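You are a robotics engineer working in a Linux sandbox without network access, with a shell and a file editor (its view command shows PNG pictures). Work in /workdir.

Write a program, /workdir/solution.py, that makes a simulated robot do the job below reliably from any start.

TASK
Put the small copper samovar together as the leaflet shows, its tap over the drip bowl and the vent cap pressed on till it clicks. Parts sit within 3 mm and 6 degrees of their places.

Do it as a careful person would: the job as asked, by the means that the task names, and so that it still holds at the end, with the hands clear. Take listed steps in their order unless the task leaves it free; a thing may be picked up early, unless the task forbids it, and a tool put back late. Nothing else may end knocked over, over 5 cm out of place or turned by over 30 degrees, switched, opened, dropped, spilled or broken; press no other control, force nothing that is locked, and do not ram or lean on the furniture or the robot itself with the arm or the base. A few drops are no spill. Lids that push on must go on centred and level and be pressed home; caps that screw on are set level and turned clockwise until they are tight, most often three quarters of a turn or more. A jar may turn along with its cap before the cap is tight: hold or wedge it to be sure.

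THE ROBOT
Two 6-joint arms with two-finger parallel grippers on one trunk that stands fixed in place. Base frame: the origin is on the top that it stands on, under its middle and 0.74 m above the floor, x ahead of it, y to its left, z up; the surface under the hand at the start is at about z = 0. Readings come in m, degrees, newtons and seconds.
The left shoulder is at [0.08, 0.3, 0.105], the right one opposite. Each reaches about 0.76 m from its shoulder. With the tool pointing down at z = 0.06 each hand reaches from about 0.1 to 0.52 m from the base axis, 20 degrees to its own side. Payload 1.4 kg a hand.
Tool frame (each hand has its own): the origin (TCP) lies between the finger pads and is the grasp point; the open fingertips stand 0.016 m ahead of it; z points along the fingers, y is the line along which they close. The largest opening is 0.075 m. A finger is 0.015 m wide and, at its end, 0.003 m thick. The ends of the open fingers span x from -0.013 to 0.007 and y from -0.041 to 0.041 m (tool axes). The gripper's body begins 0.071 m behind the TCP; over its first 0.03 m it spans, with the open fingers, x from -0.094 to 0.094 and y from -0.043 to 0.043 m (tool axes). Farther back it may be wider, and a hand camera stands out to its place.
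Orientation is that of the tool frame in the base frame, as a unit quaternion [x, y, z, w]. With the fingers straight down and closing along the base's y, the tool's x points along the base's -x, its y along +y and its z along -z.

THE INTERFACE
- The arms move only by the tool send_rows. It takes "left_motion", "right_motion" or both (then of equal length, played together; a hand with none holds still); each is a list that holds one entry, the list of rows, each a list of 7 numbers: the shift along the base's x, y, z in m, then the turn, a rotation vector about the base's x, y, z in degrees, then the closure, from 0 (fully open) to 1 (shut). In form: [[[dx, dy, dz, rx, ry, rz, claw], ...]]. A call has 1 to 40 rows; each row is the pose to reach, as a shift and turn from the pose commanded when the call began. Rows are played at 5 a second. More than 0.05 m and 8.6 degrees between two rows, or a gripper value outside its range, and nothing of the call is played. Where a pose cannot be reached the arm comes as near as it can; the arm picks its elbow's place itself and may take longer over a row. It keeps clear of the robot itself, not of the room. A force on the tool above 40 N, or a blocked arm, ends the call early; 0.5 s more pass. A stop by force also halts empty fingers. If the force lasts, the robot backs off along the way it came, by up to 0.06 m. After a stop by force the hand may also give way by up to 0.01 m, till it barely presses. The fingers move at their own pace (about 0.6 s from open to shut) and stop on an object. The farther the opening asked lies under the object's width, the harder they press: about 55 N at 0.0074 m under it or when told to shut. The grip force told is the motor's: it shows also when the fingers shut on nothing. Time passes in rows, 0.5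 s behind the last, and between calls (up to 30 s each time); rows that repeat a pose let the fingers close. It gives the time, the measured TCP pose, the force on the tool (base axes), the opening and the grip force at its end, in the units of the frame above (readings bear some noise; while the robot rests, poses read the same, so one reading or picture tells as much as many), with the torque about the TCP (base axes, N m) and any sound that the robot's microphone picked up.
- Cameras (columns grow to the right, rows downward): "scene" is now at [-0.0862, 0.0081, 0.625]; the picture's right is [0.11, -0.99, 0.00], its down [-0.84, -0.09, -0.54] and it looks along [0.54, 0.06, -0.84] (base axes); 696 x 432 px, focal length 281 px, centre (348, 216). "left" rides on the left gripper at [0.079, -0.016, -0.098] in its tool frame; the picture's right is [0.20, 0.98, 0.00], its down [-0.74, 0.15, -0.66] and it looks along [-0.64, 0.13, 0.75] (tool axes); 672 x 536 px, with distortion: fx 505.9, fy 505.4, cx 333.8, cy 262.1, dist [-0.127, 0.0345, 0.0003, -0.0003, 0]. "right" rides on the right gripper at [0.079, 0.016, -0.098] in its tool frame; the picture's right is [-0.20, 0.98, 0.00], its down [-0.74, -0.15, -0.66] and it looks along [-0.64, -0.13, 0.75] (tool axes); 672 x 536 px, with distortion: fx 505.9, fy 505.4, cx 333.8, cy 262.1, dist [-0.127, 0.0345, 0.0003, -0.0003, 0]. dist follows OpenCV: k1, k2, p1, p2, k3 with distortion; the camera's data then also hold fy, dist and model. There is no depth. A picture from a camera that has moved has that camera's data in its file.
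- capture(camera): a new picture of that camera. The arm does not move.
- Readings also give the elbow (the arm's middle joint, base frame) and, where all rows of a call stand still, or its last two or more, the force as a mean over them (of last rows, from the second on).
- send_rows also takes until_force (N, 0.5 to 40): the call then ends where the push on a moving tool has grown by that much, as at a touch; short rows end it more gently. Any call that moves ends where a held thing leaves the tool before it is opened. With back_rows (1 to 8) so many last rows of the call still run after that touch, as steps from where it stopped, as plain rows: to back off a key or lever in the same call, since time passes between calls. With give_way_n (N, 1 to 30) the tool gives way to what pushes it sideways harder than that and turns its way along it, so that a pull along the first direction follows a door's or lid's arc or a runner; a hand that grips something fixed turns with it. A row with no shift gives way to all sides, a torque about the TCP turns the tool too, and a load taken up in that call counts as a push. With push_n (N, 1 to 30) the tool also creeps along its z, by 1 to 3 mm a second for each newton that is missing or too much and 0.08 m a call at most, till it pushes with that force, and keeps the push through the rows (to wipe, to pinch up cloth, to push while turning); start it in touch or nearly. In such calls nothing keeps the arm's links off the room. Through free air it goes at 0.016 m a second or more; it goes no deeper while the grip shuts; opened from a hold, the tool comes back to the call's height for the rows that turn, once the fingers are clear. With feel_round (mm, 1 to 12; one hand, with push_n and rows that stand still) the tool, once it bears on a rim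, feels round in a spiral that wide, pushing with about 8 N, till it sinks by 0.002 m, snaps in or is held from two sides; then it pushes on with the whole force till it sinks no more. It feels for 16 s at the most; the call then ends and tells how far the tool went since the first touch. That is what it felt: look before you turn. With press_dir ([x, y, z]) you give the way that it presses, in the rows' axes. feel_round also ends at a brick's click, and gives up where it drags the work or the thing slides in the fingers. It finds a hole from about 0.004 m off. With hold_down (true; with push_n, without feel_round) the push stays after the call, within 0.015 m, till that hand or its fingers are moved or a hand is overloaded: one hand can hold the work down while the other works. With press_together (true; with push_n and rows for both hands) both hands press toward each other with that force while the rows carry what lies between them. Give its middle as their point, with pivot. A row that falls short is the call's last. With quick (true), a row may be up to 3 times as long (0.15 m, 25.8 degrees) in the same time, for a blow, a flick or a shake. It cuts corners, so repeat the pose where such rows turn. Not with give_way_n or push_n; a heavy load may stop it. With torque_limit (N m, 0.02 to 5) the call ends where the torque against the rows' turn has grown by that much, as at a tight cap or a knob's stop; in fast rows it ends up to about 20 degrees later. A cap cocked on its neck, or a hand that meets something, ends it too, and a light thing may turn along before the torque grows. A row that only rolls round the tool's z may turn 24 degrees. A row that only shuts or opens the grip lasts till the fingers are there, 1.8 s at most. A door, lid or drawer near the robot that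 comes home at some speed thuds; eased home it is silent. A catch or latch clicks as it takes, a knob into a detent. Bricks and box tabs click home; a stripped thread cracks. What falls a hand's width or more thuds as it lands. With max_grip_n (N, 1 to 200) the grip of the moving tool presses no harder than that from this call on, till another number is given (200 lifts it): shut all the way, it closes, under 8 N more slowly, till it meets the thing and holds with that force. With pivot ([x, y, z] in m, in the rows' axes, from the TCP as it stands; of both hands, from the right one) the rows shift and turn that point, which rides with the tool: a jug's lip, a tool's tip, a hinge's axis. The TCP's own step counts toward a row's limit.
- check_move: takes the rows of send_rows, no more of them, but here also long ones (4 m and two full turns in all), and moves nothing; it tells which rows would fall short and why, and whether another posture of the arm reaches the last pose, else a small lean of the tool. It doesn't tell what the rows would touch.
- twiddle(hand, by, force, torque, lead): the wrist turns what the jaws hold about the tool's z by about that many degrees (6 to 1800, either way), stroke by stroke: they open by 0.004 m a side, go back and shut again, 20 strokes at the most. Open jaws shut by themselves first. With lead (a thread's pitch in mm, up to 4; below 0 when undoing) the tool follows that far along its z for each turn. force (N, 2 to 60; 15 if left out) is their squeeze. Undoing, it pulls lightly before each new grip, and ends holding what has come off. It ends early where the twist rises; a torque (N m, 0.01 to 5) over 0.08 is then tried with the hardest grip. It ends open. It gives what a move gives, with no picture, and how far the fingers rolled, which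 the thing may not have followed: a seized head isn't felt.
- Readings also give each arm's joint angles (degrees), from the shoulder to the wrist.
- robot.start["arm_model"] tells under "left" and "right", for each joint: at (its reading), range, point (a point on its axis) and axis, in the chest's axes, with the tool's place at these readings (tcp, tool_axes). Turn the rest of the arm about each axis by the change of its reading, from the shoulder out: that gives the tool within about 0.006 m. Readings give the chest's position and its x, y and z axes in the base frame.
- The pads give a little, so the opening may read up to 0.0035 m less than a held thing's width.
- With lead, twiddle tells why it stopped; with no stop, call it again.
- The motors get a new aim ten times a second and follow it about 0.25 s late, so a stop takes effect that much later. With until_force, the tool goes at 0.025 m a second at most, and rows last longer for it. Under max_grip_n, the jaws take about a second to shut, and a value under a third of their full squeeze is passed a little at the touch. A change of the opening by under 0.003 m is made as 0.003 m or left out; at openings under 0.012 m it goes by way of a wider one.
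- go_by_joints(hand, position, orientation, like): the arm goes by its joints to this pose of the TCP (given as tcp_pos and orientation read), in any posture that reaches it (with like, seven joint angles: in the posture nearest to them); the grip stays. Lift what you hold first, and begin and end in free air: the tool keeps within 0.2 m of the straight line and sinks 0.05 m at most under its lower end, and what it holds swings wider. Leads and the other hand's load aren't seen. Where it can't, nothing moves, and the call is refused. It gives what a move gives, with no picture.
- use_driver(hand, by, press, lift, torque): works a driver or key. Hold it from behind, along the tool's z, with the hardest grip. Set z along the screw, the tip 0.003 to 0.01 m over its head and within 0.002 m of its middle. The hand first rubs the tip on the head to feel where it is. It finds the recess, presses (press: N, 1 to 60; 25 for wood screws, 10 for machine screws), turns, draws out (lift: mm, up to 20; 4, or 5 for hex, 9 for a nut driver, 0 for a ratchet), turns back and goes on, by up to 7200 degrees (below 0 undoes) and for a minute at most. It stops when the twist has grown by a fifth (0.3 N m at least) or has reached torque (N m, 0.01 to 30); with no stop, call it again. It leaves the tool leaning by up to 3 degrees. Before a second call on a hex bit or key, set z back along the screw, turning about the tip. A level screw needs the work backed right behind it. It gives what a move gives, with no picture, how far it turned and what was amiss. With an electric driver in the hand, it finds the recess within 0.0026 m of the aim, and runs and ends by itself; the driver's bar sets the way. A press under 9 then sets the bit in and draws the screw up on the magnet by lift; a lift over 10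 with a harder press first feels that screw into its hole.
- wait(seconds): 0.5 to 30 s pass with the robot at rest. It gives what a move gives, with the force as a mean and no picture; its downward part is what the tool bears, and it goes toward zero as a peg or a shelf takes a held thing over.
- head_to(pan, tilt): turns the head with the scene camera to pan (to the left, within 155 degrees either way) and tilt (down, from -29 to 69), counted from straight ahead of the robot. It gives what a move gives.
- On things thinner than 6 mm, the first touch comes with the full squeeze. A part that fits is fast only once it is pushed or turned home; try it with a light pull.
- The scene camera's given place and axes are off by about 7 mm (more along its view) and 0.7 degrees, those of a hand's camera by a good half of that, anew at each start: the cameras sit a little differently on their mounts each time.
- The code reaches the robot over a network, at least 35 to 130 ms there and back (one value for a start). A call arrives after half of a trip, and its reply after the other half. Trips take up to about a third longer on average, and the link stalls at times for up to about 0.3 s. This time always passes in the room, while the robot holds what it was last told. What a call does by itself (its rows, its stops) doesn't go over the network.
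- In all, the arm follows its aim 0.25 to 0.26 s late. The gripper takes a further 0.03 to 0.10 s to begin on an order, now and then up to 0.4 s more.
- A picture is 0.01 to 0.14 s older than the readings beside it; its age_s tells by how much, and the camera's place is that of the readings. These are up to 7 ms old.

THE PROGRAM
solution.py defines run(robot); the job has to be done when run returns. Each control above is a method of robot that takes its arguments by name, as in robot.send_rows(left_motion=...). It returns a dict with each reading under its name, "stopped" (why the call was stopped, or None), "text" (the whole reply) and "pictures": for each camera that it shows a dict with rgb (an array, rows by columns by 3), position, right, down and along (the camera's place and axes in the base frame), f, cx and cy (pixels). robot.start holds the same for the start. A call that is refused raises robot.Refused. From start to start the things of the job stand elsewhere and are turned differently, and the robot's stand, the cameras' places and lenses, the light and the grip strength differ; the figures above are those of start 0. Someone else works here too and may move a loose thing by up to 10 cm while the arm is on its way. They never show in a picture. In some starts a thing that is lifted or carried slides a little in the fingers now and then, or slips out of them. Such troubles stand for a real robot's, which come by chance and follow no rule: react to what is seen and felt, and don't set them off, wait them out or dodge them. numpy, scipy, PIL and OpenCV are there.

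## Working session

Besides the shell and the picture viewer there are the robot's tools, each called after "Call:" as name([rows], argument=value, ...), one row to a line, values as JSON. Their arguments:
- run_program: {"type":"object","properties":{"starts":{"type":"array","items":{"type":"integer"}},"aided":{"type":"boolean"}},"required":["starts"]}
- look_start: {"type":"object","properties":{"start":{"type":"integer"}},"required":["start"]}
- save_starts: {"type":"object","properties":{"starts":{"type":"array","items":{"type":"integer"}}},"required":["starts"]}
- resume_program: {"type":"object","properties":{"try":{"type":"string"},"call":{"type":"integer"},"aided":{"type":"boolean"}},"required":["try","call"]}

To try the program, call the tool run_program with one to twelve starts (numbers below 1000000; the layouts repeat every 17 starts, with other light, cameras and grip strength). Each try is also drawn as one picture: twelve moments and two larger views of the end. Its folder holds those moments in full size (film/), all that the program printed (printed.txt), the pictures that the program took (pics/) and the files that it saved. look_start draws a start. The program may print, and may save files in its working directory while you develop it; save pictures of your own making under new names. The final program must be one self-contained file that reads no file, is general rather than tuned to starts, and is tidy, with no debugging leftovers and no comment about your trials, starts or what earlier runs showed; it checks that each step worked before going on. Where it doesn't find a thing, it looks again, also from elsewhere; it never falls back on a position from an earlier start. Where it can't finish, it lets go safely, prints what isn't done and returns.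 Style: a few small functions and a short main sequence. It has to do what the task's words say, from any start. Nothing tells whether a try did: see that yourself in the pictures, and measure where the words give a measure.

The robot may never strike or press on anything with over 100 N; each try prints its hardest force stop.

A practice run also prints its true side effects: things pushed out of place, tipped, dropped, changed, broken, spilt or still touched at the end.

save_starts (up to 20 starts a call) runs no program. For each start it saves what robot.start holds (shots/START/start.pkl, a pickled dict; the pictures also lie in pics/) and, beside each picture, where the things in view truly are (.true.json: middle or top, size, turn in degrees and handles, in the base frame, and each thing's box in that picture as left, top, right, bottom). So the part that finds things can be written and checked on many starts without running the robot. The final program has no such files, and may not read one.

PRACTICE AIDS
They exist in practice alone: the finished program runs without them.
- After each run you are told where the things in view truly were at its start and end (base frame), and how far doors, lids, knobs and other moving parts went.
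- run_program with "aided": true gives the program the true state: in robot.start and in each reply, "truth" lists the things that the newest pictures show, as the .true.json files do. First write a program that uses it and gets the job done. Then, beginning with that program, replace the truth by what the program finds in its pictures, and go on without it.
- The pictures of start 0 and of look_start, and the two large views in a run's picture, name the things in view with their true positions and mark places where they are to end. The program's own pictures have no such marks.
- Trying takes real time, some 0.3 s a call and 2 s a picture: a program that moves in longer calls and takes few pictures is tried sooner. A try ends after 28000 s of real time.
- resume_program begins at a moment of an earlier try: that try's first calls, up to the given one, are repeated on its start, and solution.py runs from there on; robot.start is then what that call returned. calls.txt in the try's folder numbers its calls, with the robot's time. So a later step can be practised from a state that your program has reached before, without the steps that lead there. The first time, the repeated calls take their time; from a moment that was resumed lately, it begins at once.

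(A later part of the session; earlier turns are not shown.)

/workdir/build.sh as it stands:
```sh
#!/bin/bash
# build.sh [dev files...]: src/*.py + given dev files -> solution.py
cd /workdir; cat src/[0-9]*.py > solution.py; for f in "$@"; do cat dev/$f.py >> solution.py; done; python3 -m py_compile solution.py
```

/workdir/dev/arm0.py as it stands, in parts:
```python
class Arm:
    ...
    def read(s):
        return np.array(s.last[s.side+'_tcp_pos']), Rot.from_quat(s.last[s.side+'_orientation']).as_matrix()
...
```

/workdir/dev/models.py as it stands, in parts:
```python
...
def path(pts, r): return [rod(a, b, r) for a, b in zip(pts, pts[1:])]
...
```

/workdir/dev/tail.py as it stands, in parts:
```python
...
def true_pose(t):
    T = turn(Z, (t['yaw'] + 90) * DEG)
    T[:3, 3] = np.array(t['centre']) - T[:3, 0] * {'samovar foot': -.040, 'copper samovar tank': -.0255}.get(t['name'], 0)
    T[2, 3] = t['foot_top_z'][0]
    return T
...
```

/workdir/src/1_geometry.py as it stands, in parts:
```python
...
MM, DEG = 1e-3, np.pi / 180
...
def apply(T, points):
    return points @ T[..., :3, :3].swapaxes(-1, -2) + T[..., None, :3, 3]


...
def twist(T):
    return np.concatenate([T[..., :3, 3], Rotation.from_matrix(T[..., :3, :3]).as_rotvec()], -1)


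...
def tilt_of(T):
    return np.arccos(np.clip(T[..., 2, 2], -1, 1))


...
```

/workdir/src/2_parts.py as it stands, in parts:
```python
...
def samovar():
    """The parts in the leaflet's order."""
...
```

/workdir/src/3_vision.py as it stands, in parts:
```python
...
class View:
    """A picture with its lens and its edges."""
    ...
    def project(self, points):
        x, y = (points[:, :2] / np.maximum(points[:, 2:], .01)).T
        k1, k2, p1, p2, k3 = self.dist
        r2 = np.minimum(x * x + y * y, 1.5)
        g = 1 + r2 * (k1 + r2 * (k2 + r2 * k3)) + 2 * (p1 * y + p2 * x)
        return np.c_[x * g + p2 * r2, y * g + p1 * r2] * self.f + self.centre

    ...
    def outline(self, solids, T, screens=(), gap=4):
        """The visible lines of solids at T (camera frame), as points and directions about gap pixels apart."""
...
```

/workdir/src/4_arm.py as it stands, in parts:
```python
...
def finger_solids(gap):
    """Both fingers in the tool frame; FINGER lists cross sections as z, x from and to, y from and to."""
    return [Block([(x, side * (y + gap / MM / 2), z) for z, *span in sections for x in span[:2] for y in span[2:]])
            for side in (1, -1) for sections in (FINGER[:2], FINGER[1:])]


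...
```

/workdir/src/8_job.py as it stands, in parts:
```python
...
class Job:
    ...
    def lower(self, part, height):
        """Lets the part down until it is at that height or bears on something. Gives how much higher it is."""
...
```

```bash
cd /workdir; cat src/8_job.py src/9_main.py dev/tail.py dev/aided.py
```

```text
# ---------------------------------------------------------------- the job

class Job:
    def __init__(self, robot):
        self.robot, self.head, self.arms = robot, Head(robot), [Arm(robot, 'left'), Arm(robot, 'right')]
        self.parts = samovar()
        self.foot = self.parts[0]
        self.belief, self.planner = Belief([self.head, *self.arms], self.parts), Planner(self.arms, self.parts)

    # ---- moving and looking

    @staticmethod
    def parking(arm):
        return np.array([-80 * arm.side, 8, 70, 75, 0, 0]) * DEG

    def go(self, arm, q):
        if abs(arm.q - q).max() > 3 * DEG:
            arm.swing(*self.planner.route(arm, q))

    def park(self, *arms):
        for arm in arms:
            self.go(arm, self.parking(arm))

    def travel(self, arm, T):
        self.park(*[other for other in self.arms if other is not arm])
        self.go(arm, arm.joints(T))

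    def picture(self, arm):
        arm.picture()
        self.belief.wander(arm)

    def see_standing(self, eye, part, mm=4, degrees=5, turns=np.eye(4)[None]):
        """Looks for a part that stands near where it was; one that stands flat is held to that."""
        if not self.belief.see(eye, part, part.stray(mm, degrees, 1.5, 4), turns):
            return False
        self.belief.ground(part, part.home()[2, 3] if part.seated else self.planner.floor(part.T[:, 3]))
        return True

    def see_held(self, part, mm=3, degrees=5):
        """Looks for a part between the fingers, where it may have slid along the pads."""
        pads = adjoint(inv(part.T) @ shift(z=8 * MM))
        slide = pads @ spread(np.r_[mm, .3, mm], np.r_[1, degrees, 1]) @ pads.T + part.stray(0, 3, 0, 0)
        return self.belief.see(part.holder, part, slide)

    def in_view(self, eye, part):
        return eye.view.shows(apply(inv(eye.camera(eye.error)) @ part.where(), part.sparse)).mean()

    def see_others(self, arm, near=None):
        for part in self.parts:
            if part.T is not None and not part.holder and part is not near and self.in_view(arm, part) > .7:
                if near is None or norm(part.T[:3, 3] - near.where()[:3, 3]) < .16:
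                    self.see_standing(arm, part)

    def viewpoints(self, arm, point, count):
        """Postures, as unlike as can be, from which the hand's camera sees that point."""
        rng = np.random.default_rng(0)
        swing, pitch, roll, far = rng.uniform((-.9, 0, -1.1, .24), (.9, .8, 1.1, .36), (400, 4)).T
        way = point - arm.base[:3, 3]
        R = turn(Z, np.arctan2(way[1], way[0]) + swing) @ turn(Y, np.pi - pitch) @ turn(Z, roll)
        tools = pose(point) @ R @ inv(arm.mount @ shift(0, -.2 * far, far) @ pose(R=arm.mount[:3, :3].T))
        q = arm.joints(tools)
        q = q[(np.minimum(q - LOW, HIGH - q).min(1) > 6 * DEG) & (tools[:, 2, 3] > .11)]
        q = q[self.planner.room(arm, q, WIDEST + .04, self.planner.obstacles(mover=arm)) >= .03]
        chosen = [norm(q[:, 4:], axis=1).argmin()]
        while len(chosen) < count:
            chosen.append(norm(q[:, None] - q[chosen], axis=-1).min(1).argmax())
        return q[[chosen[0], *sorted(chosen[1:], key=lambda k: q[k, 5])]]

    def get_ready(self):
        for arm in self.arms:
            arm.swing(np.array([0, -18, 92, 76, 0, 0]) * DEG, self.parking(arm))
            self.picture(arm)
            self.belief.see_fingers(arm)
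        self.survey()

    def calibrate(self, arm):
        """Looks at the foot from several sides, which shows how the arm lies off its readings."""
        self.park(*[other for other in self.arms if other is not arm])
        for q in self.viewpoints(arm, apply(self.foot.T, np.array([-.03, 0, .02]))[0], 5):
            self.go(arm, q)
            arm.play([arm.aim], rest=0)
            self.picture(arm)
            if self.see_standing(arm, self.foot):
                self.see_others(arm, None)

    # ---- taking and putting

    def approach(self, part):
        """Brings a hand before the part, looking again until the part is where the grip was planned for."""
        choice = self.planner.choose_grip(part)
        for _ in range(5):
            arm, grip, planned = self.arms[choice[0]], part.grips[choice[1:]], part.T
            arm.gap, arm.span = part.gaps[choice[2]], part.widths[choice[2]]
            self.travel(arm, part.T @ grip @ shift(z=-BACK))
            arm.play([arm.aim], rest=0)
            self.picture(arm)
            if self.see_standing(arm, part, 8, 10):
                self.see_others(arm, part)
            else:
                self.search(part, arm)
            before, choice = choice, self.planner.choose_grip(part, keep=choice)
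            if choice == before and norm(twist(inv(planned @ grip) @ part.T @ grip) * np.r_[1, 1, 1, .1, .1, .1]) < .025:
                return arm, grip
        raise Trouble(f'the {part.name} does not stay where it was seen')

    def pick(self, part):
        arm, grip = self.approach(part)
        arm.steer(part.T @ grip @ shift(z=-28 * MM))
        self.picture(arm)
        if not self.see_standing(arm, part):
            arm.steer(arm.tool() @ shift(z=-35 * MM))
            raise Trouble(f'the {part.name} is gone')
        arm.steer(part.T @ grip @ shift(z=-8 * MM), step=.01)
        for _ in range(3):
            miss = (part.T @ grip - arm.tool())[:3, 3]
            if norm(miss) > .9 * MM:
                arm.move(miss, step=.01)
        arm.grip(0)
        if abs(arm.opening + 1.5 * MM - arm.span) > 3.5 * MM:
            self.retreat(arm)
            raise Trouble(f'the fingers missed the {part.name}')
        rise, part.seated = self.planner.rise(part, part.T, part.seated), False
        self.take(arm, part)
        arm.move([0, 0, rise], step=.015)
        self.picture(arm)
        if not self.see_held(part):
            print('NOT SEEN IN HAND', part.name)

    def take(self, arm, part):
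        """The pads draw the part's axis to their middle."""
        self.belief.hand_over(part, arm, True)
        pads = adjoint(inv(part.T) @ shift(z=8 * MM))
        self.belief.loosen(part, pads @ spread(np.r_[.5, 2, .4], np.r_[2, 1, 1]) @ pads.T + part.stray(0, 2, 0, 0))
        points = np.array([[0, 0, part.tip], [0, 0, part.tip + .02]] + [[0, .02, part.tip]] * (arm.span < .01))
        across = part.T[1, :3] + 0 * points
        self.belief.assume(np.c_[across, np.cross(points, across)] @ self.belief.select(part),
                           -apply(part.T, points)[:, 1], np.eye(len(points)) * (.2 * MM) ** 2)

    def retreat(self, arm):
        """Opens the fingers and draws them straight back."""
        arm.grip(min(arm.span + 10 * MM, WIDEST))
        if arm.load:
            part = arm.load
            self.belief.hand_over(part, arm, False)
            self.belief.loosen(part, part.stray(1, 2, 2, 2))
        arm.steer(arm.tool() @ shift(z=-BACK), step=.015)

    def line_up(self, part, goal, entry):
        """Brings the held part down to just over the place that goal gives."""
        arm = part.holder
        for height in (14 * MM, 8 * MM):
            arm.steer(shift(z=entry + height) @ goal() @ inv(part.T), step=.01)
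            if height > 10 * MM:
                self.check_held(part)
        for _ in range(4):
            miss = (shift(z=entry + 3 * MM) @ goal() - part.where())[:3, 3]
            if norm(miss[:2]) < .5 * MM and miss[2] > -2 * MM:
                break
            arm.move(miss * [1, 1, miss[2] < 0], step=.01)

    def check_held(self, part):
        self.picture(part.holder)
        if not self.see_held(part):
            print('NOT SEEN IN HAND', part.name)
        if self.in_view(part.holder, part.parent) > .3:
            self.see_standing(part.holder, part.parent, 2, 3)

    def lower(self, part, height):
        """Lets the part down until it is at that height or bears on something. Gives how much higher it is."""
        arm, blocked = part.holder, 0
        while blocked < 3 * MM and (left := part.where()[2, 3] - height) > -MM:
            step = min(left + 2 * MM, 8 * MM)
            arm.move([0, 0, -step], step=.005)
            blocked = max(0, blocked + step - left + part.where()[2, 3] - height)
        return part.where()[2, 3] - height

    def put(self, part):
        """Takes the held part home, or if this grip can't, to a spot from which another can."""
        arm, (home, spot) = part.holder, self.planner.choose_place(part)
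        goal = (lambda: spot) if home is None else (lambda: part.home() @ home)
        self.travel(arm, shift(z=self.planner.rise(part, goal(), spot is None)) @ goal() @ inv(part.T))
        arm.play([arm.aim], rest=0)
        self.check_held(part)
        self.line_up(part, goal, part.entry if spot is None else 0)
        left = self.lower(part, goal()[2, 3])
        self.retreat(arm)
        part.seated = spot is None
        self.picture(arm)
        seen = self.see_standing(arm, part)
        self.report(part, goal, left, seen)


def run(robot):
    job = Job(robot)
    job.get_ready()
    for arm in job.arms:
        job.calibrate(arm)
    for part in job.parts[1:]:
        while not part.seated:
            job.pick(part)
            job.put(part)
    job.park(*job.arms)


# ================= development only
import pickle, time, traceback
LOG = []
NAMES = dict(zip(['samovar foot', 'iron grate', 'brass drip bowl', 'copper samovar tank', 'brass tap key', 'copper samovar lid', 'brass vent cap', 'brass crown', 'small white teapot', 'steel tea infuser', 'small teapot lid'],
                 ['foot', 'grate', 'drip bowl', 'tank', 'tap key', 'lid', 'vent cap', 'crown', 'teapot', 'infuser', 'teapot lid']))
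TRUTH = {}
CALLS = [0]
def true_pose(t):
    T = turn(Z, (t['yaw'] + 90) * DEG)
    T[:3, 3] = np.array(t['centre']) - T[:3, 0] * {'samovar foot': -.040, 'copper samovar tank': -.0255}.get(t['name'], 0)
    T[2, 3] = t['foot_top_z'][0]
    return T
class Spy:
    def __init__(s, robot):
        s.robot, s.start, s.Refused = robot, robot.start, robot.Refused
        s.keep('start', {}, robot.start)
    def keep(s, name, kw, r):
        for t in r.get('truth') or []: TRUTH[NAMES.get(t['name'], t['name'])] = t
        slim = {k: v for k, v in r.items() if k != 'pictures'}
        slim['pictures'] = {c: {k: (v if k != 'rgb' else cv2.imencode('.png', np.asarray(v))[1]) for k, v in p.items()} for c, p in (r.get('pictures') or {}).items()}
        LOG.append(('call', CALLS[0], name, kw, slim))
    def __getattr__(s, name):
        def call(**kw):
            r = getattr(s.robot, name)(**kw); CALLS[0] += 1
            s.keep(name, kw, r); return r
        return call
def note(tag, **kw): LOG.append(('note', CALLS[0], tag, kw))
def fmt(v, n=1): return '[' + ' '.join('%.*f' % (n, x) for x in np.ravel(v)) + ']'
_locate, _see = View.locate, Belief.see
LAST = {}
def locate(self, *a, **k):
    LAST['fit'] = r = _locate(self, *a, **k); LAST['guess'], LAST['cov'] = a[2], a[3]; return r
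View.locate = locate
def see(self, eye, part, *a, **k):
    screens = [(n, T) for s, T in self.screens(eye, part) for n in [([p.name for p in self.parts if p.solids is s] + ['hand'])[0]]]
    c0 = np.trace(self.cov[part.slot, part.slot][:3, :3]); H = self.expect(eye, part)[1]; S = H @ self.cov @ H.T
    ok = _see(self, eye, part, *a, **k)
    note('see', eye=getattr(eye, 'name', 'scene'), part=part.name, ok=ok, fit=LAST['fit'], guess=LAST['guess'], S=S, held=bool(part.holder), seated=part.seated, where=part.where(), T=part.T,
         camera=eye.camera(eye.error), q=getattr(eye, 'q', None), error=eye.error.copy(), opening=getattr(eye, 'opening', 0), screens=screens, truth=TRUTH.get(part.name),
         mount=getattr(eye, 'mount', None), moved=np.trace(self.cov[part.slot, part.slot][:3, :3]) > c0 * 1.01)
    return ok
Belief.see = see
def trace(cls, name):
    old = getattr(cls, name)
    def new(self, *a, **k):
        note('>' + name, part=getattr(a[0], 'name', None) if a else None)
        r = old(self, *a, **k)
        note('<' + name, poses={p.name: p.where() for p in self.parts if p.T is not None})
        return r
    setattr(cls, name, new)
for n in ('pick', 'put', 'line_up', 'lower', 'retreat', 'take', 'calibrate'): trace(Job, n)
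_play = Arm.play
def play(self, poses, *a, **k):
    try: _play(self, poses, *a, **k)
    finally: note('play', arm=self.name, aim=self.aim, reading=self.reading, tool=self.tool(), load=self.load and self.load.where(), force=self.reply[self.name + '_contact_force'], opening=self.opening)
Arm.play = play
_run = run
def run(robot):
    t0 = time.process_time()
    try: _run(Spy(robot))
    except Exception: traceback.print_exc(file=__import__('sys').stdout)
    print('calls', CALLS[0], 'cpu %.0f' % (time.process_time() - t0), 'clock', [e[4]['clock'] for e in LOG if e[0] == 'call' and 'clock' in e[4]][-1])
    pickle.dump(LOG, open('log.pkl', 'wb'))
def place_true(self, part):
    T = true_pose(TRUTH[part.name])
    T[2, 3] = self.planner.floor(T[:, 3])
    if part.folds == 24: T = pose(T[:3, 3])
    self.belief.forget(part, T, part.stray(4, 3))
def survey(self):
    self.robot.head_to(pan=0, tilt=58)
    self.head.picture()
    self.planner.tray = pose(np.r_[TRUTH['green tray']['centre'][:2], 0])
    for part in self.parts:
        if part.name in TRUTH: place_true(self, part)
        else: print('unseen', part.name)
def search(self, part, arm):
    print('search', part.name, LAST['fit'][0])
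    self.head.picture(); place_true(self, part)
def report(self, part, goal, left, seen):
    self.head.picture()
    t, e = TRUTH[part.name], twist(inv(goal()) @ part.T)
    print(CALLS[0], part.name, 'home' if part.seated else 'spot', 'left %.1f' % (left / MM), 'seen', seen, '%.2f' % LAST['fit'][0], 'off', fmt(e[:3] / MM), fmt(e[3:] / DEG), 'true', fmt(true_pose(t)[:3, 3] / MM, 0), t['yaw'], t['tilt'], 'est', fmt(part.T[:3, 3] / MM))
Job.survey, Job.search, Job.report = survey, search, report
```

```bash
cd /workdir; ./build.sh tail aided; ls runs | tail
```

```text
002_start1
003_start1
004_start1
005_start11
006_start11
007_start1
007_start13
008_start11
008_start14
008_start6
```

Call:
run_program(starts=[6], aided=true)

```text
start 6: the program ran to its end; ended at 95 s after 50 calls; force stops 0; side effects: sv grate is still touched; picture: runs/009_start6/film.png
truly, at the start (base frame, m): iron grate middle [0.264, 0.246, 0.018], turned 110.0 degrees; brass drip bowl middle [0.376, 0.358, 0.013], turned -64.0 degrees; copper samovar tank middle [0.429, 0.2, 0.07], turned -90.0 degrees; brass tap key middle [0.102, 0.005, 0.022], turned -64.0 degrees; copper samovar lid middle [0.46, -0.13, 0.02], turned -90.0 degrees; brass crown middle [0.449, -0.372, 0.018], turned -142.0 degrees; small white teapot middle [0.345, -0.205, 0.034], turned -90.0 degrees; steel tea infuser middle [0.154, -0.098, 0.02], turned -151.0 degrees; small teapot lid middle [0.143, -0.203, 0.013], turned 165.0 degrees; brass vent cap middle [0.317, -0.308, 0.009], turned 112.0 degrees; samovar foot middle [0.36, 0.01, 0.028], turned -90.0 degrees; green tray middle [0.38, 0.01, 0.01], turned -90.0 degrees; samovar leaflet middle [0.686, 0.016, 0.193], turned -89.0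 degrees
truly, at the end (base frame, m): iron grate middle [0.264, 0.247, 0.018], turned 110.0 degrees; brass drip bowl middle [0.376, 0.358, 0.013], turned -64.0 degrees; copper samovar tank middle [0.429, 0.2, 0.07], turned -90.0 degrees; brass tap key middle [0.102, 0.005, 0.022], turned -64.0 degrees; copper samovar lid middle [0.46, -0.13, 0.02], turned -90.0 degrees; brass crown middle [0.449, -0.372, 0.018], turned -142.0 degrees; small white teapot middle [0.345, -0.205, 0.034], turned -90.0 degrees; steel tea infuser middle [0.154, -0.098, 0.02], turned -151.0 degrees; small teapot lid middle [0.143, -0.203, 0.013], turned 165.0 degrees; brass vent cap middle [0.317, -0.308, 0.009], turned 112.0 degrees; samovar foot middle [0.36, 0.01, 0.028], turned -90.0 degrees; green tray middle [0.38, 0.01, 0.01], turned -90.0 degrees
Traceback (most recent call last):
  File "solution.py", line 1177, in run
    try: _run(Spy(robot))
         ~~~~^^^^^^^^^^^^
  File "solution.py", line 1113, in run
    job.pick(part)
    ~~~~~~~~^^^^^^
  File "solution.py", line 1164, in new
    r = old(self, *a, **k)
  File "solution.py", line 1036, in pick
    self.take(arm, part)
    ~~~~~~~~~^^^^^^^^^^^
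  File "solution.py", line 1164, in new
    r = old(self, *a, **k)
  File "solution.py", line 1047, in take
    points = np.array([[0, 0, part.tip], [0, 0, part.tip + .02]] + [[0, .02, part.tip]] * (arm.span < .01))
                                                                   ~~~~~~~~~~~~~~~~~~~~~^~~~~~~~~~~~~~~~~~
TypeError: can't multiply sequence by non-int of type 'numpy.bool'
calls 50 cpu 18 clock 94.9
```

```bash
cd /workdir; cat dev/ed.py dev/mont.py; sed -i 's/part.tip\]\] \* (arm.span < .01))/part.tip]] * int(arm.span < .01))/' src/8_job.py
cat > dev/lg.py <<'EOF'
"""log tools: load(run) ; python3 dev/lg.py run [see|play|all] [from] [to]"""
import sys, glob, pickle, os
sys.path.insert(0, '/workdir')
import numpy as np, cv2
src = ''.join(open(f).read() for f in sorted(glob.glob('/workdir/src/[0-9]*.py')))
exec(src)
exec(open('/workdir/dev/tail.py').read().split('class Spy')[0])
def fmt(v, n=1): return '[' + ' '.join('%.*f' % (n, x) for x in np.ravel(v)) + ']'
def folder(run):
    return run if os.path.isdir(run) else sorted(glob.glob('/workdir/runs/*%s*' % run))[-1]
def load(run):
    f = glob.glob(folder(run) + '/**/log.pkl', recursive=True)[0]
    return pickle.load(open(f, 'rb'))
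def unpack(p):
    p = dict(p); p['rgb'] = cv2.imdecode(p['rgb'], 1); return p
PARTS = {p.name: p for p in samovar()}
def pictures(L):
    """yields (call, eye name, picture, [see notes])"""
    out = []; last = {}
    for e in L:
        if e[0] == 'call':
            for c, p in e[4]['pictures'].items():
                if e[2] == 'capture' or e[2] == 'start':
                    last[c] = (e[1], c, p, []); out.append(last[c])
        elif e[2] == 'see': last[e[3]['eye']][3].append(e[3])
    return out
def overlay(p, notes, scale=2, crop=None, guess=False):
    pic = unpack(p); v = View(pic)
    im = cv2.resize(pic['rgb'][..., ::-1].copy(), None, fx=scale, fy=scale, interpolation=cv2.INTER_CUBIC)
    box = None
    for n in notes:
        part = PARTS[n['part']]
        screens = [(PARTS[s].solids if s != 'hand' else finger_solids(n['opening']), T) for s, T in n['screens']]
        for T, col in ([(n['guess'], (255, 0, 0))] if guess or not n['ok'] else []) + [(n['fit'][1], (0, 255, 0) if n['ok'] else (0, 0, 255))]:
            pts, ways = v.outline(part.solids, T, screens, 3)
            if len(pts):
                px = v.project(apply(T, pts))
                for u in (px + .5) * scale - .5: cv2.circle(im, (int(u[0] * 16), int(u[1] * 16)), 10, col, -1, cv2.LINE_AA, 4)
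                if crop == n['part']: box = px.min(0), px.max(0)
    if box is not None:
        c, r = (box[0] + box[1]) / 2 * scale, ((box[1] - box[0]).max() / 2 + 25) * scale
        im = cv2.resize(cv2.getRectSubPix(im, (int(2 * r), int(2 * r)), tuple(map(float, c))), (480, 480), interpolation=cv2.INTER_AREA)
    return im
if __name__ == '__main__':
    L = load(sys.argv[1]); what = sys.argv[2] if len(sys.argv) > 2 else 'all'
    a, b = (int(sys.argv[3]) if len(sys.argv) > 3 else 0), (int(sys.argv[4]) if len(sys.argv) > 4 else 10 ** 6)
    for e in L:
        if not a <= e[1] <= b: continue
        if e[0] == 'call':
            if e[4].get('stopped'): print(e[1], 'STOPPED', e[4]['stopped'])
            snd = [l for l in (e[4].get('text') or '').split('\n') if 'sound' in l.lower() or 'heard' in l.lower()]
            if snd: print(e[1], 'SOUND', snd)
            continue
        tag, n = e[2], e[3]
        if tag == 'see' and what in ('all', 'see'):
            inn = twist(inv(n['guess']) @ n['fit'][1]); sd = np.sqrt(np.diag(n['S']))
            t = n['truth']; d = ''
            if t and not n['held']:
                d = 'est-true ' + fmt((n['where'][:3, 3] - true_pose(t)[:3, 3]) / MM)
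            print(e[1], ' see', n['eye'][0], n['part'], 'HELD' if n['held'] else '', 'ok' if n['ok'] else 'FAIL', '%.2f' % n['fit'][0], 'inn', fmt(inn[:3] / MM), fmt(inn[3:] / DEG), 'sd', fmt(sd[:3] / MM), 'MOVED' if n['moved'] else '', d)
        elif tag == 'play' and what in ('all', 'play'):
            lag = np.r_[n['reading'][:3, 3] - n['aim'][:3, 3], twist(n['reading'] @ inv(n['aim']))[3:]]
            print(e[1], ' play', n['arm'][0], 'tool', fmt(n['tool'][:3, 3] / MM), 'lag', fmt(lag[:3] / MM), fmt(lag[3:] / DEG), 'F', fmt(n['force']), 'open %.1f' % (n['opening'] / MM), ('load ' + fmt(n['load'][:3, 3] / MM) + ' tilt %.1f' % (tilt_of(n['load']) / DEG)) if n['load'] is not None else '')
        elif tag[0] == '>': print(e[1], tag, n['part'])
        elif tag not in ('see', 'play') and tag[0] != '<': print(e[1], tag, n)
EOF
cat > dev/ov.py <<'EOF'
"""ov.py run out calls(comma) [crop part] : overlays"""
from lg import *
L = load(sys.argv[1]); calls = [int(c) for c in sys.argv[3].split(',')]; crop = sys.argv[4] if len(sys.argv) > 4 else None
ims = []
for c, eye, p, notes in pictures(L):
    if c in calls:
        im = overlay(p, notes, 4 if crop else (2 if len(calls) == 1 else 1), crop)
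        if crop and im.shape[0] != 480: im = cv2.resize(im, (480, 480), interpolation=cv2.INTER_AREA)
        if eye != 'scene': im = im[::-1, ::-1].copy()
        cv2.putText(im, '%d %s' % (c, eye), (5, 20), 0, .6, (255, 255, 0), 2); ims.append(im)
cols = min(len(ims), 3 if crop else 2); h, w = max(i.shape[0] for i in ims), max(i.shape[1] for i in ims)
out = np.zeros((-(-len(ims) // cols) * h, cols * w, 3), np.uint8)
for k, im in enumerate(ims): out[k // cols * h:k // cols * h + im.shape[0], k % cols * w:k % cols * w + im.shape[1]] = im
cv2.imwrite(sys.argv[2], out)
EOF
cd dev; OMP_NUM_THREADS=1 python3 lg.py 009_start6
```

```text
def sub(f,*pairs):
    f='/workdir/'+f; s=open(f).read()
    for a,b in zip(pairs[::2],pairs[1::2]):
        assert s.count(a)==1,(f,a,s.count(a)); s=s.replace(a,b)
    open(f,'w').write(s)
def cut(f,a,b,new):
    f='/workdir/'+f; s=open(f).read(); assert s.count(a)==1,(f,a,s.count(a)); i=s.index(a); j=s.index(b,i+1) if b else len(s)
    open(f,'w').write(s[:i]+new+s[j:])
import cv2,sys,numpy as np
# mont.py out cols scale [r] files...
out,cols,scale=sys.argv[1],int(sys.argv[2]),float(sys.argv[3]); fs=sys.argv[4:]
rot=fs[0]=='r'
if rot: fs=fs[1:]
ims=[]
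for f in fs:
    im=cv2.imread(f)
    if rot and 'scene' not in f: im=im[::-1,::-1].copy()
    im=cv2.resize(im,None,fx=scale,fy=scale,interpolation=cv2.INTER_AREA if scale<1 else cv2.INTER_CUBIC)
    cv2.putText(im,f.split('/')[-1][:-4],(3,14),0,.5,(0,0,255),1); ims.append(im)
H=max(i.shape[0] for i in ims);W=max(i.shape[1] for i in ims)
rows=(len(ims)+cols-1)//cols
M=np.zeros((rows*H,cols*W,3),np.uint8)
for k,i in enumerate(ims): M[k//cols*H:k//cols*H+i.shape[0],k%cols*W:k%cols*W+i.shape[1]]=i
cv2.imwrite(out,M)
1  play l tool [118.8 645.0 241.1] lag [-2.6 -3.4 -0.9] [-0.6 0.3 0.6] F [-0.3 -5.1 -4.0] open 75.1 
3  play r tool [120.3 -647.3 241.9] lag [-1.1 1.1 -0.1] [0.3 0.2 -0.1] F [0.7 -2.0 2.8] open 75.1 
6 >calibrate left
8  play l tool [287.2 67.8 157.7] lag [-3.1 -0.6 1.9] [-0.4 0.7 0.2] F [0.2 0.4 2.7] open 75.1 
9  play l tool [287.2 67.8 157.7] lag [-3.1 -0.6 1.9] [-0.4 0.7 0.2] F [-1.0 0.3 1.9] open 75.1 
10  see l foot  ok 0.65 inn [-1.8 -9.2 8.1] [-3.0 0.3 0.0] sd [19.8 21.2 12.4]  est-true [-1.0 1.6 0.0]
10  see l foot  ok 0.69 inn [0.5 -0.7 -0.8] [-0.2 0.0 1.3] sd [0.4 0.2 0.3]  est-true [-0.5 1.0 -0.7]
10  see l lid  ok 0.65 inn [2.0 2.2 0.9] [0.0 -0.0 1.0] sd [6.5 5.8 0.6]  est-true [0.4 0.5 0.1]
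10  see l crown  FAIL 0.00 inn [0.0 0.0 -0.0] [-0.0 -0.0 0.0] sd [7.2 4.8 0.8]  est-true [0.0 0.0 0.0]
10  see l teapot  ok 0.56 inn [-0.2 0.3 -0.0] [-0.3 1.7 0.2] sd [5.5 4.8 0.5]  est-true [0.5 -0.0 0.0]
11  play l tool [195.5 -59.4 168.3] lag [-1.8 -1.6 -0.2] [-0.0 0.6 -0.7] F [-0.7 6.4 -4.6] open 75.1 
12  play l tool [195.8 -59.1 168.4] lag [-1.5 -1.3 -0.1] [-0.2 0.6 -0.5] F [0.2 5.4 -4.0] open 75.1 
13  see l foot  ok 0.72 inn [-2.9 -1.7 1.7] [-0.5 0.0 0.1] sd [2.1 2.3 2.4]  est-true [-2.3 1.9 -0.3]
13  see l foot  ok 0.72 inn [-0.4 -0.1 0.2] [-0.0 0.1 0.1] sd [0.3 0.2 0.2]  est-true [-2.6 2.0 -0.2]
13  see l grate  ok 0.78 inn [-3.1 5.6 -0.9] [0.1 0.2 0.1] sd [4.9 4.5 0.7]  est-true [-2.5 3.6 -0.0]
13  see l drip bowl  ok 0.41 inn [-2.0 0.7 -0.0] [-1.2 0.7 0.0] sd [4.9 4.4 0.8]  est-true [-0.9 1.4 0.0]
13  see l tank  ok 0.59 inn [-3.4 0.6 0.4] [0.3 0.2 0.3] sd [4.4 4.4 0.5]  est-true [-2.4 0.6 0.1]
13  see l lid  ok 0.64 inn [-0.7 0.8 0.6] [0.1 -0.2 0.2] sd [0.5 0.5 0.4]  est-true [-0.6 0.2 0.2]
14  play l tool [220.7 50.7 143.9] lag [0.2 1.3 -1.2] [0.9 0.0 0.7] F [1.8 -1.7 2.5] open 75.1 
15  play l tool [220.5 50.1 143.6] lag [-0.0 0.7 -1.5] [0.7 -0.1 0.6] F [0.9 -3.2 2.7] open 75.1 
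16  see l foot  ok 0.70 inn [-1.2 -0.1 -0.0] [0.0 0.0 -0.0] sd [0.8 1.0 1.3]  est-true [-1.6 0.5 -0.3]
16  see l foot  ok 0.70 inn [-0.2 0.0 0.1] [0.0 -0.0 0.1] sd [0.3 0.1 0.2]  est-true [-1.7 0.5 -0.2]
16  see l tank  ok 0.56 inn [-2.6 0.1 0.8] [0.2 -0.0 0.3] sd [0.7 0.6 0.4]  est-true [-2.9 0.7 0.1]
16  see l lid  ok 0.68 inn [0.9 -0.4 -0.0] [-0.3 -0.4 -0.6] sd [0.4 0.2 0.3]  est-true [-0.2 0.3 0.2]
17  play l tool [304.3 140.6 102.8] lag [-1.6 1.8 -1.5] [0.3 0.7 0.8] F [1.4 -2.9 2.1] open 75.1 
18  play l tool [304.3 140.6 102.8] lag [-1.6 1.8 -1.5] [0.4 0.6 0.5] F [2.5 -2.7 2.6] open 75.1 
19  see l foot  ok 0.69 inn [-0.6 0.1 -0.3] [-0.1 0.2 0.3] sd [0.9 1.0 0.9]  est-true [-1.7 0.5 -0.2]
19  see l foot  ok 0.69 inn [0.0 -0.0 -0.0] [-0.0 -0.0 0.1] sd [0.2 0.3 0.2]  est-true [-1.7 0.5 -0.2]
19  see l lid  ok 0.59 inn [-0.7 -0.8 0.4] [-0.1 -0.1 -0.2] sd [0.4 0.3 0.3]  est-true [-0.3 0.3 0.3]
19  see l vent cap  FAIL 0.20 inn [-0.2 -0.1 0.2] [-0.1 -0.1 -0.0] sd [4.9 4.3 0.5]  est-true [0.0 0.0 0.0]
19  see l crown  ok 0.56 inn [-0.6 2.0 -1.6] [2.9 1.0 -0.0] sd [5.1 4.3 0.5]  est-true [-0.6 2.1 -1.4]
19  see l teapot  ok 0.48 inn [0.3 -6.3 -2.8] [1.6 0.2 0.4] sd [0.4 0.7 0.3] MOVED est-true [0.5 -6.4 -2.7]
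19  see l infuser  FAIL 0.00 inn [0.0 0.0 -0.0] [-0.0 0.0 0.0] sd [4.3 4.3 0.5]  est-true [0.0 0.0 0.0]
19  see l teapot lid  FAIL 0.00 inn [0.0 0.0 0.0] [-0.0 0.0 0.0] sd [4.5 4.4 0.5]  est-true [0.0 0.0 0.0]
20  play l tool [386.8 209.2 157.8] lag [2.2 2.3 -0.5] [0.6 -0.3 0.8] F [-4.9 -0.1 -3.1] open 75.1 
21  play l tool [385.7 208.9 157.8] lag [1.1 2.0 -0.5] [0.6 -0.2 0.5] F [-5.3 -0.7 -2.8] open 75.1 
22  see l foot  ok 0.68 inn [-1.4 -0.9 -1.0] [0.1 0.2 -0.3] sd [1.0 1.0 1.1]  est-true [-1.4 0.3 -0.2]
22  see l foot  ok 0.69 inn [-0.1 -0.4 -0.2] [-0.0 0.0 -0.1] sd [0.1 0.4 0.2]  est-true [-1.4 0.3 -0.2]
22  see l tap key  ok 0.45 inn [0.6 1.0 0.5] [4.3 -0.3 -0.8] sd [4.3 4.4 0.5]  est-true [-0.9 -1.1 0.0]
22  see l lid  ok 0.66 inn [-0.3 -1.0 0.2] [-0.3 0.2 -0.0] sd [0.3 0.4 0.3]  est-true [-0.2 0.2 0.4]
22  see l vent cap  FAIL 0.00 inn [-0.0 0.0 0.0] [-0.0 -0.0 0.0] sd [4.6 4.2 0.5]  est-true [0.0 0.0 0.0]
22  see l crown  ok 0.50 inn [2.1 0.1 -0.1] [0.4 1.2 0.0] sd [1.0 2.7 0.5]  est-true [0.7 0.0 -0.4]
22  see l teapot  ok 0.53 inn [-2.1 -4.3 -2.4] [0.4 -0.6 0.4] sd [0.5 1.8 0.5] MOVED est-true [-1.4 -10.2 -4.9]
22  see l infuser  ok 0.51 inn [0.6 3.1 -0.5] [-0.0 -2.5 -0.0] sd [4.3 4.3 0.5]  est-true [-0.5 2.4 -0.0]
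22  see l teapot lid  ok 0.48 inn [-0.5 -1.3 -0.6] [0.3 0.1 0.0] sd [4.4 4.3 0.5]  est-true [0.1 -0.0 -0.0]
22 >calibrate right
24  play l tool [119.3 639.5 240.1] lag [0.6 1.5 0.5] [0.5 -0.2 -1.0] F [-0.6 -5.1 -4.9] open 75.1 
26  play r tool [253.0 -86.9 152.3] lag [-2.5 -2.4 -1.8] [-0.4 0.6 0.4] F [2.3 3.3 3.0] open 75.1 
27  play r tool [253.0 -86.9 152.3] lag [-2.5 -2.4 -1.8] [-0.4 0.7 0.6] F [2.9 3.2 2.5] open 75.1 
28  see r foot  ok 0.72 inn [4.2 5.5 10.4] [1.3 -1.0 -1.2] sd [19.2 20.7 17.6]  est-true [-1.3 0.4 -0.2]
28  see r foot  ok 0.72 inn [-0.1 0.3 -0.1] [0.0 -0.0 -0.0] sd [0.3 0.2 0.2]  est-true [-1.5 0.5 -0.2]
28  see r grate  ok 0.68 inn [0.4 1.7 -0.6] [0.1 0.2 -0.0] sd [0.6 0.7 0.5]  est-true [-2.0 3.0 -0.0]
28  see r drip bowl  ok 0.49 inn [0.9 1.2 0.1] [-0.3 -0.7 -0.0] sd [0.7 1.2 0.5]  est-true [-0.7 1.2 -0.0]
28  see r tank  ok 0.57 inn [0.1 -0.4 0.3] [0.1 -0.0 -0.3] sd [0.5 0.3 0.3]  est-true [-2.4 0.5 0.0]
28  see r lid  ok 0.72 inn [-0.5 0.5 0.3] [0.2 0.1 0.5] sd [0.3 0.2 0.2]  est-true [-0.9 0.2 0.4]
29  play r tool [400.6 -187.3 156.3] lag [1.0 -2.1 0.2] [-0.8 -0.3 -0.9] F [-6.1 0.0 -3.3] open 75.1 
30  play r tool [400.4 -186.9 156.5] lag [0.8 -1.7 0.4] [-0.6 -0.3 -0.8] F [-4.0 0.2 -1.8] open 75.1 
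31  see r foot  ok 0.73 inn [-0.8 -0.5 -2.5] [0.1 0.1 0.3] sd [2.4 2.0 3.0]  est-true [-1.9 0.2 -0.2]
31  see r foot  ok 0.73 inn [-0.0 0.2 -0.1] [0.1 0.0 0.1] sd [0.1 0.4 0.2]  est-true [-1.9 0.2 -0.2]
31  see r grate  ok 0.63 inn [-0.5 0.1 -1.1] [-1.0 -0.1 -0.0] sd [0.5 0.6 0.5]  est-true [-2.3 2.5 -0.0]
31  see r drip bowl  ok 0.69 inn [1.7 -2.7 -0.2] [-0.1 3.2 -0.0] sd [0.6 0.9 0.4] MOVED est-true [0.9 -1.5 -0.4]
31  see r tank  ok 0.51 inn [1.3 0.7 -0.3] [-0.7 -0.1 0.1] sd [0.4 0.4 0.3]  est-true [-1.9 0.5 -0.0]
31  see r tap key  ok 0.52 inn [0.7 -0.3 0.4] [-0.7 -0.5 0.8] sd [1.2 0.7 0.4]  est-true [-1.7 -0.9 0.1]
32  play r tool [360.2 -46.3 132.4] lag [0.3 2.4 0.4] [0.8 -0.2 0.8] F [-6.3 -5.7 -3.4] open 75.1 
33  play r tool [360.3 -46.7 132.6] lag [0.4 2.0 0.6] [0.7 -0.3 0.6] F [-4.7 -5.0 -4.2] open 75.1 
34  see r foot  ok 0.70 inn [-0.1 -0.3 -0.1] [0.1 -0.2 -0.1] sd [0.8 0.8 1.0]  est-true [-2.0 0.0 -0.2]
34  see r foot  ok 0.70 inn [-0.0 -0.0 0.0] [0.1 -0.0 -0.0] sd [0.1 0.2 0.2]  est-true [-2.0 0.0 -0.2]
34  see r grate  ok 0.71 inn [-1.4 0.6 -0.9] [-0.1 0.4 -0.0] sd [0.3 0.5 0.4]  est-true [-2.7 1.6 0.1]
34  see r drip bowl  FAIL 0.00 inn [0.0 0.0 -0.0] [0.0 -0.0 -0.0] sd [0.7 1.5 0.4]  est-true [1.3 -1.8 -0.1]
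34  see r tank  ok 0.48 inn [0.3 -2.0 0.6] [-0.1 0.1 -0.5] sd [0.2 0.2 0.2]  est-true [-2.0 0.4 -0.1]
35  play r tool [226.4 -10.7 106.0] lag [-1.8 -1.8 -2.9] [-1.1 0.6 0.9] F [3.0 4.2 2.2] open 75.1 
36  play r tool [226.5 -10.4 106.7] lag [-1.7 -1.5 -2.2] [-0.6 0.7 0.5] F [2.5 2.3 0.5] open 75.1 
37  see r foot  ok 0.66 inn [-1.2 1.1 0.3] [0.2 0.3 0.1] sd [1.0 1.1 1.0]  est-true [-2.0 0.1 -0.2]
37  see r foot  ok 0.66 inn [-0.2 0.0 0.1] [0.0 0.1 -0.0] sd [0.3 0.1 0.2]  est-true [-2.1 0.1 -0.2]
37  see r lid  ok 0.65 inn [0.6 -0.5 0.0] [-0.4 -0.3 -1.4] sd [0.3 0.2 0.2]  est-true [-1.4 -0.2 0.4]
37  see r crown  FAIL 0.00 inn [0.0 0.0 0.0] [-0.0 0.0 -0.0] sd [0.6 1.6 0.4]  est-true [-1.0 -0.0 -0.2]
37  see r teapot  ok 0.61 inn [2.9 7.8 3.0] [-1.4 2.5 -0.9] sd [0.6 2.1 0.7]  est-true [0.2 -2.9 -1.8]
38  play r tool [223.7 69.9 139.4] lag [-1.2 3.2 -0.1] [0.7 0.5 0.7] F [-0.6 -6.5 -2.7] open 75.1 
39  play r tool [223.5 68.2 139.8] lag [-1.3 1.5 0.2] [0.3 0.7 0.3] F [-0.7 -6.1 -3.1] open 75.1 
40  see r foot  ok 0.72 inn [-0.7 -0.1 -0.2] [0.1 0.3 0.0] sd [0.8 0.9 0.9]  est-true [-2.1 0.1 -0.2]
40  see r foot  ok 0.72 inn [-0.2 0.1 0.1] [0.0 0.1 -0.0] sd [0.3 0.2 0.2]  est-true [-2.1 0.1 -0.2]
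40  see r lid  ok 0.67 inn [0.3 -0.2 0.2] [-0.1 -0.4 -0.1] sd [0.3 0.2 0.2]  est-true [-1.4 -0.2 0.4]
40  see r vent cap  FAIL 0.30 inn [-1.7 -0.9 -0.2] [0.7 -0.1 -0.0] sd [4.3 4.2 0.4]  est-true [0.0 0.0 0.0]
40  see r crown  FAIL 0.00 inn [-0.0 0.0 0.0] [0.0 0.0 -0.0] sd [0.6 1.6 0.4]  est-true [-1.1 0.0 -0.2]
40  see r teapot  ok 0.59 inn [0.0 -0.9 0.2] [-0.6 -0.5 0.4] sd [0.9 0.9 0.6]  est-true [-0.5 -2.6 -1.4]
40 >pick grate
42  play r tool [120.2 -643.5 235.0] lag [-1.8 0.9 -2.6] [0.6 0.5 -1.0] F [0.4 0.3 -2.4] open 75.1 
43  play l tool [232.7 240.8 89.6] lag [-2.5 0.2 -0.8] [-0.3 0.8 -0.8] F [3.1 0.0 1.7] open 26.2 
44  play l tool [232.9 240.7 89.6] lag [-2.3 0.1 -0.8] [-0.2 0.9 -0.6] F [2.3 0.5 1.2] open 26.2 
45  see l grate  ok 0.74 inn [1.6 -0.9 -0.7] [0.8 -0.5 -0.0] sd [0.9 0.8 0.7]  est-true [-2.5 1.4 0.1]
45  see l drip bowl  ok 0.54 inn [-2.6 4.7 0.3] [6.9 0.8 0.0] sd [0.8 1.5 0.7] MOVED est-true [-0.9 2.6 0.2]
46  play l tool [246.6 242.1 56.5] lag [-3.2 -1.5 0.1] [-0.5 0.5 -0.2] F [-1.2 -1.3 2.0] open 26.2 
47  see l grate  ok 0.70 inn [0.5 1.6 -0.4] [0.9 -0.3 0.0] sd [0.6 0.4 0.5]  est-true [-2.5 1.6 0.1]
48  play l tool [255.5 246.6 37.4] lag [-1.9 -0.5 0.6] [-0.1 0.2 0.3] F [-0.8 -0.5 2.0] open 26.2 
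49  play l tool [256.7 246.1 29.3] lag [-2.0 -0.8 0.6] [-0.1 0.2 0.3] F [0.4 -0.3 2.4] open 26.2 
50  play l tool [257.3 246.1 28.7] lag [-1.4 -0.7 -0.0] [-0.2 0.3 0.0] F [2.4 -1.9 2.6] open 11.6 
50 >take left
```

```bash
cd /workdir; ./build.sh tail aided
```

```text
(no output)
```

Call:
run_program(starts=[6], aided=true)

```text
start 6: the program ran to its end; ended at 496 s after 344 calls; force stops 0; side effects: none; picture: runs/010_start6/film.png
truly, at the start (base frame, m): iron grate middle [0.264, 0.246, 0.018], turned 110.0 degrees; brass drip bowl middle [0.376, 0.358, 0.013], turned -64.0 degrees; copper samovar tank middle [0.429, 0.2, 0.07], turned -90.0 degrees; brass tap key middle [0.102, 0.005, 0.022], turned -64.0 degrees; copper samovar lid middle [0.46, -0.13, 0.02], turned -90.0 degrees; brass crown middle [0.449, -0.372, 0.018], turned -142.0 degrees; small white teapot middle [0.345, -0.205, 0.034], turned -90.0 degrees; steel tea infuser middle [0.154, -0.098, 0.02], turned -151.0 degrees; small teapot lid middle [0.143, -0.203, 0.013], turned 165.0 degrees; brass vent cap middle [0.317, -0.308, 0.009], turned 112.0 degrees; samovar foot middle [0.36, 0.01, 0.028], turned -90.0 degrees; green tray middle [0.38, 0.01, 0.01], turned -90.0 degrees; samovar leaflet middle [0.686, 0.016, 0.193], turned -89.0 degrees
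truly, at the end (base frame, m): brass drip bowl middle [0.291, 0.011, 0.027], turned -153.0 degrees; copper samovar tank middle [0.374, 0.01, 0.104], turned -90.0 degrees; brass tap key middle [0.317, 0.01, 0.094], turned -90.0 degrees; copper samovar lid middle [0.4, 0.009, 0.138], turned -89.0 degrees; brass crown middle [0.4, 0.01, 0.166], turned -81.0 degrees; small white teapot middle [0.401, 0.01, 0.204], turned -28.0 degrees; steel tea infuser middle [0.402, 0.009, 0.222], turned -119.0 degrees; small teapot lid middle [0.403, 0.009, 0.248], turned -165.0 degrees
71 grate home left -1.2 seen True 0.64 off [0.4 1.1 -0.0] [0.0 -0.1 -0.2] true [400 11 28] 50.0 0 est [399.3 10.7 27.4]
96 drip bowl home left 0.7 seen False 0.30 off [0.6 0.7 -3.5] [0.1 -0.1 -0.7] true [291 11 7] -153.0 13 est [290.6 9.7 6.5]
119 tank home left -1.7 seen True 0.39 off [3.9 -3.1 -2.1] [-1.5 -3.1 1.2] true [398 10 40] -90.0 0 est [401.9 7.2 41.7]
146 tap key home left -2.1 seen True 0.56 off [1.8 0.7 -0.0] [-0.1 0.1 -0.0] true [317 10 72] -90.0 0 est [314.3 11.3 75.0]
176 lid home left 1.1 seen True 0.65 off [0.5 0.6 0.3] [0.1 0.0 -0.3] true [400 9 124] -89.0 0 est [399.7 8.7 127.2]
205 vent cap spot left 1.7 seen True 0.55 off [-0.6 -0.9 0.1] [0.0 -0.0 0.2] true [163 0 0] -24.0 0 est [159.8 1.0 0.1]
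231 vent cap home left 0.5 seen False 0.00 off [0.3 0.0 0.2] [0.2 -0.5 0.0] true [443 10 136] 57.0 0 est [442.5 10.4 135.7]
259 crown home left -2.5 seen True 0.67 off [0.9 -1.6 -2.2] [0.1 -0.0 1.1] true [400 10 148] -80.0 0 est [399.0 9.1 151.8]
287 teapot home left -0.8 seen True 0.52 off [1.8 -2.1 -0.7] [-0.0 -0.3 -0.0] true [401 10 176] -28.0 0 est [401.8 10.6 179.1]
318 infuser home left 0.5 seen True 0.72 off [0.2 -0.3 -0.5] [0.0 0.0 -0.5] true [402 10 202] -119.0 0 est [399.5 9.5 202.5]
342 teapot lid home left -0.2 seen True 0.68 off [0.7 -0.7 0.0] [-0.0 0.0 -0.4] true [403 9 235] -165.0 0 est [400.6 9.2 235.8]
calls 344 cpu 72 clock 495.8
```

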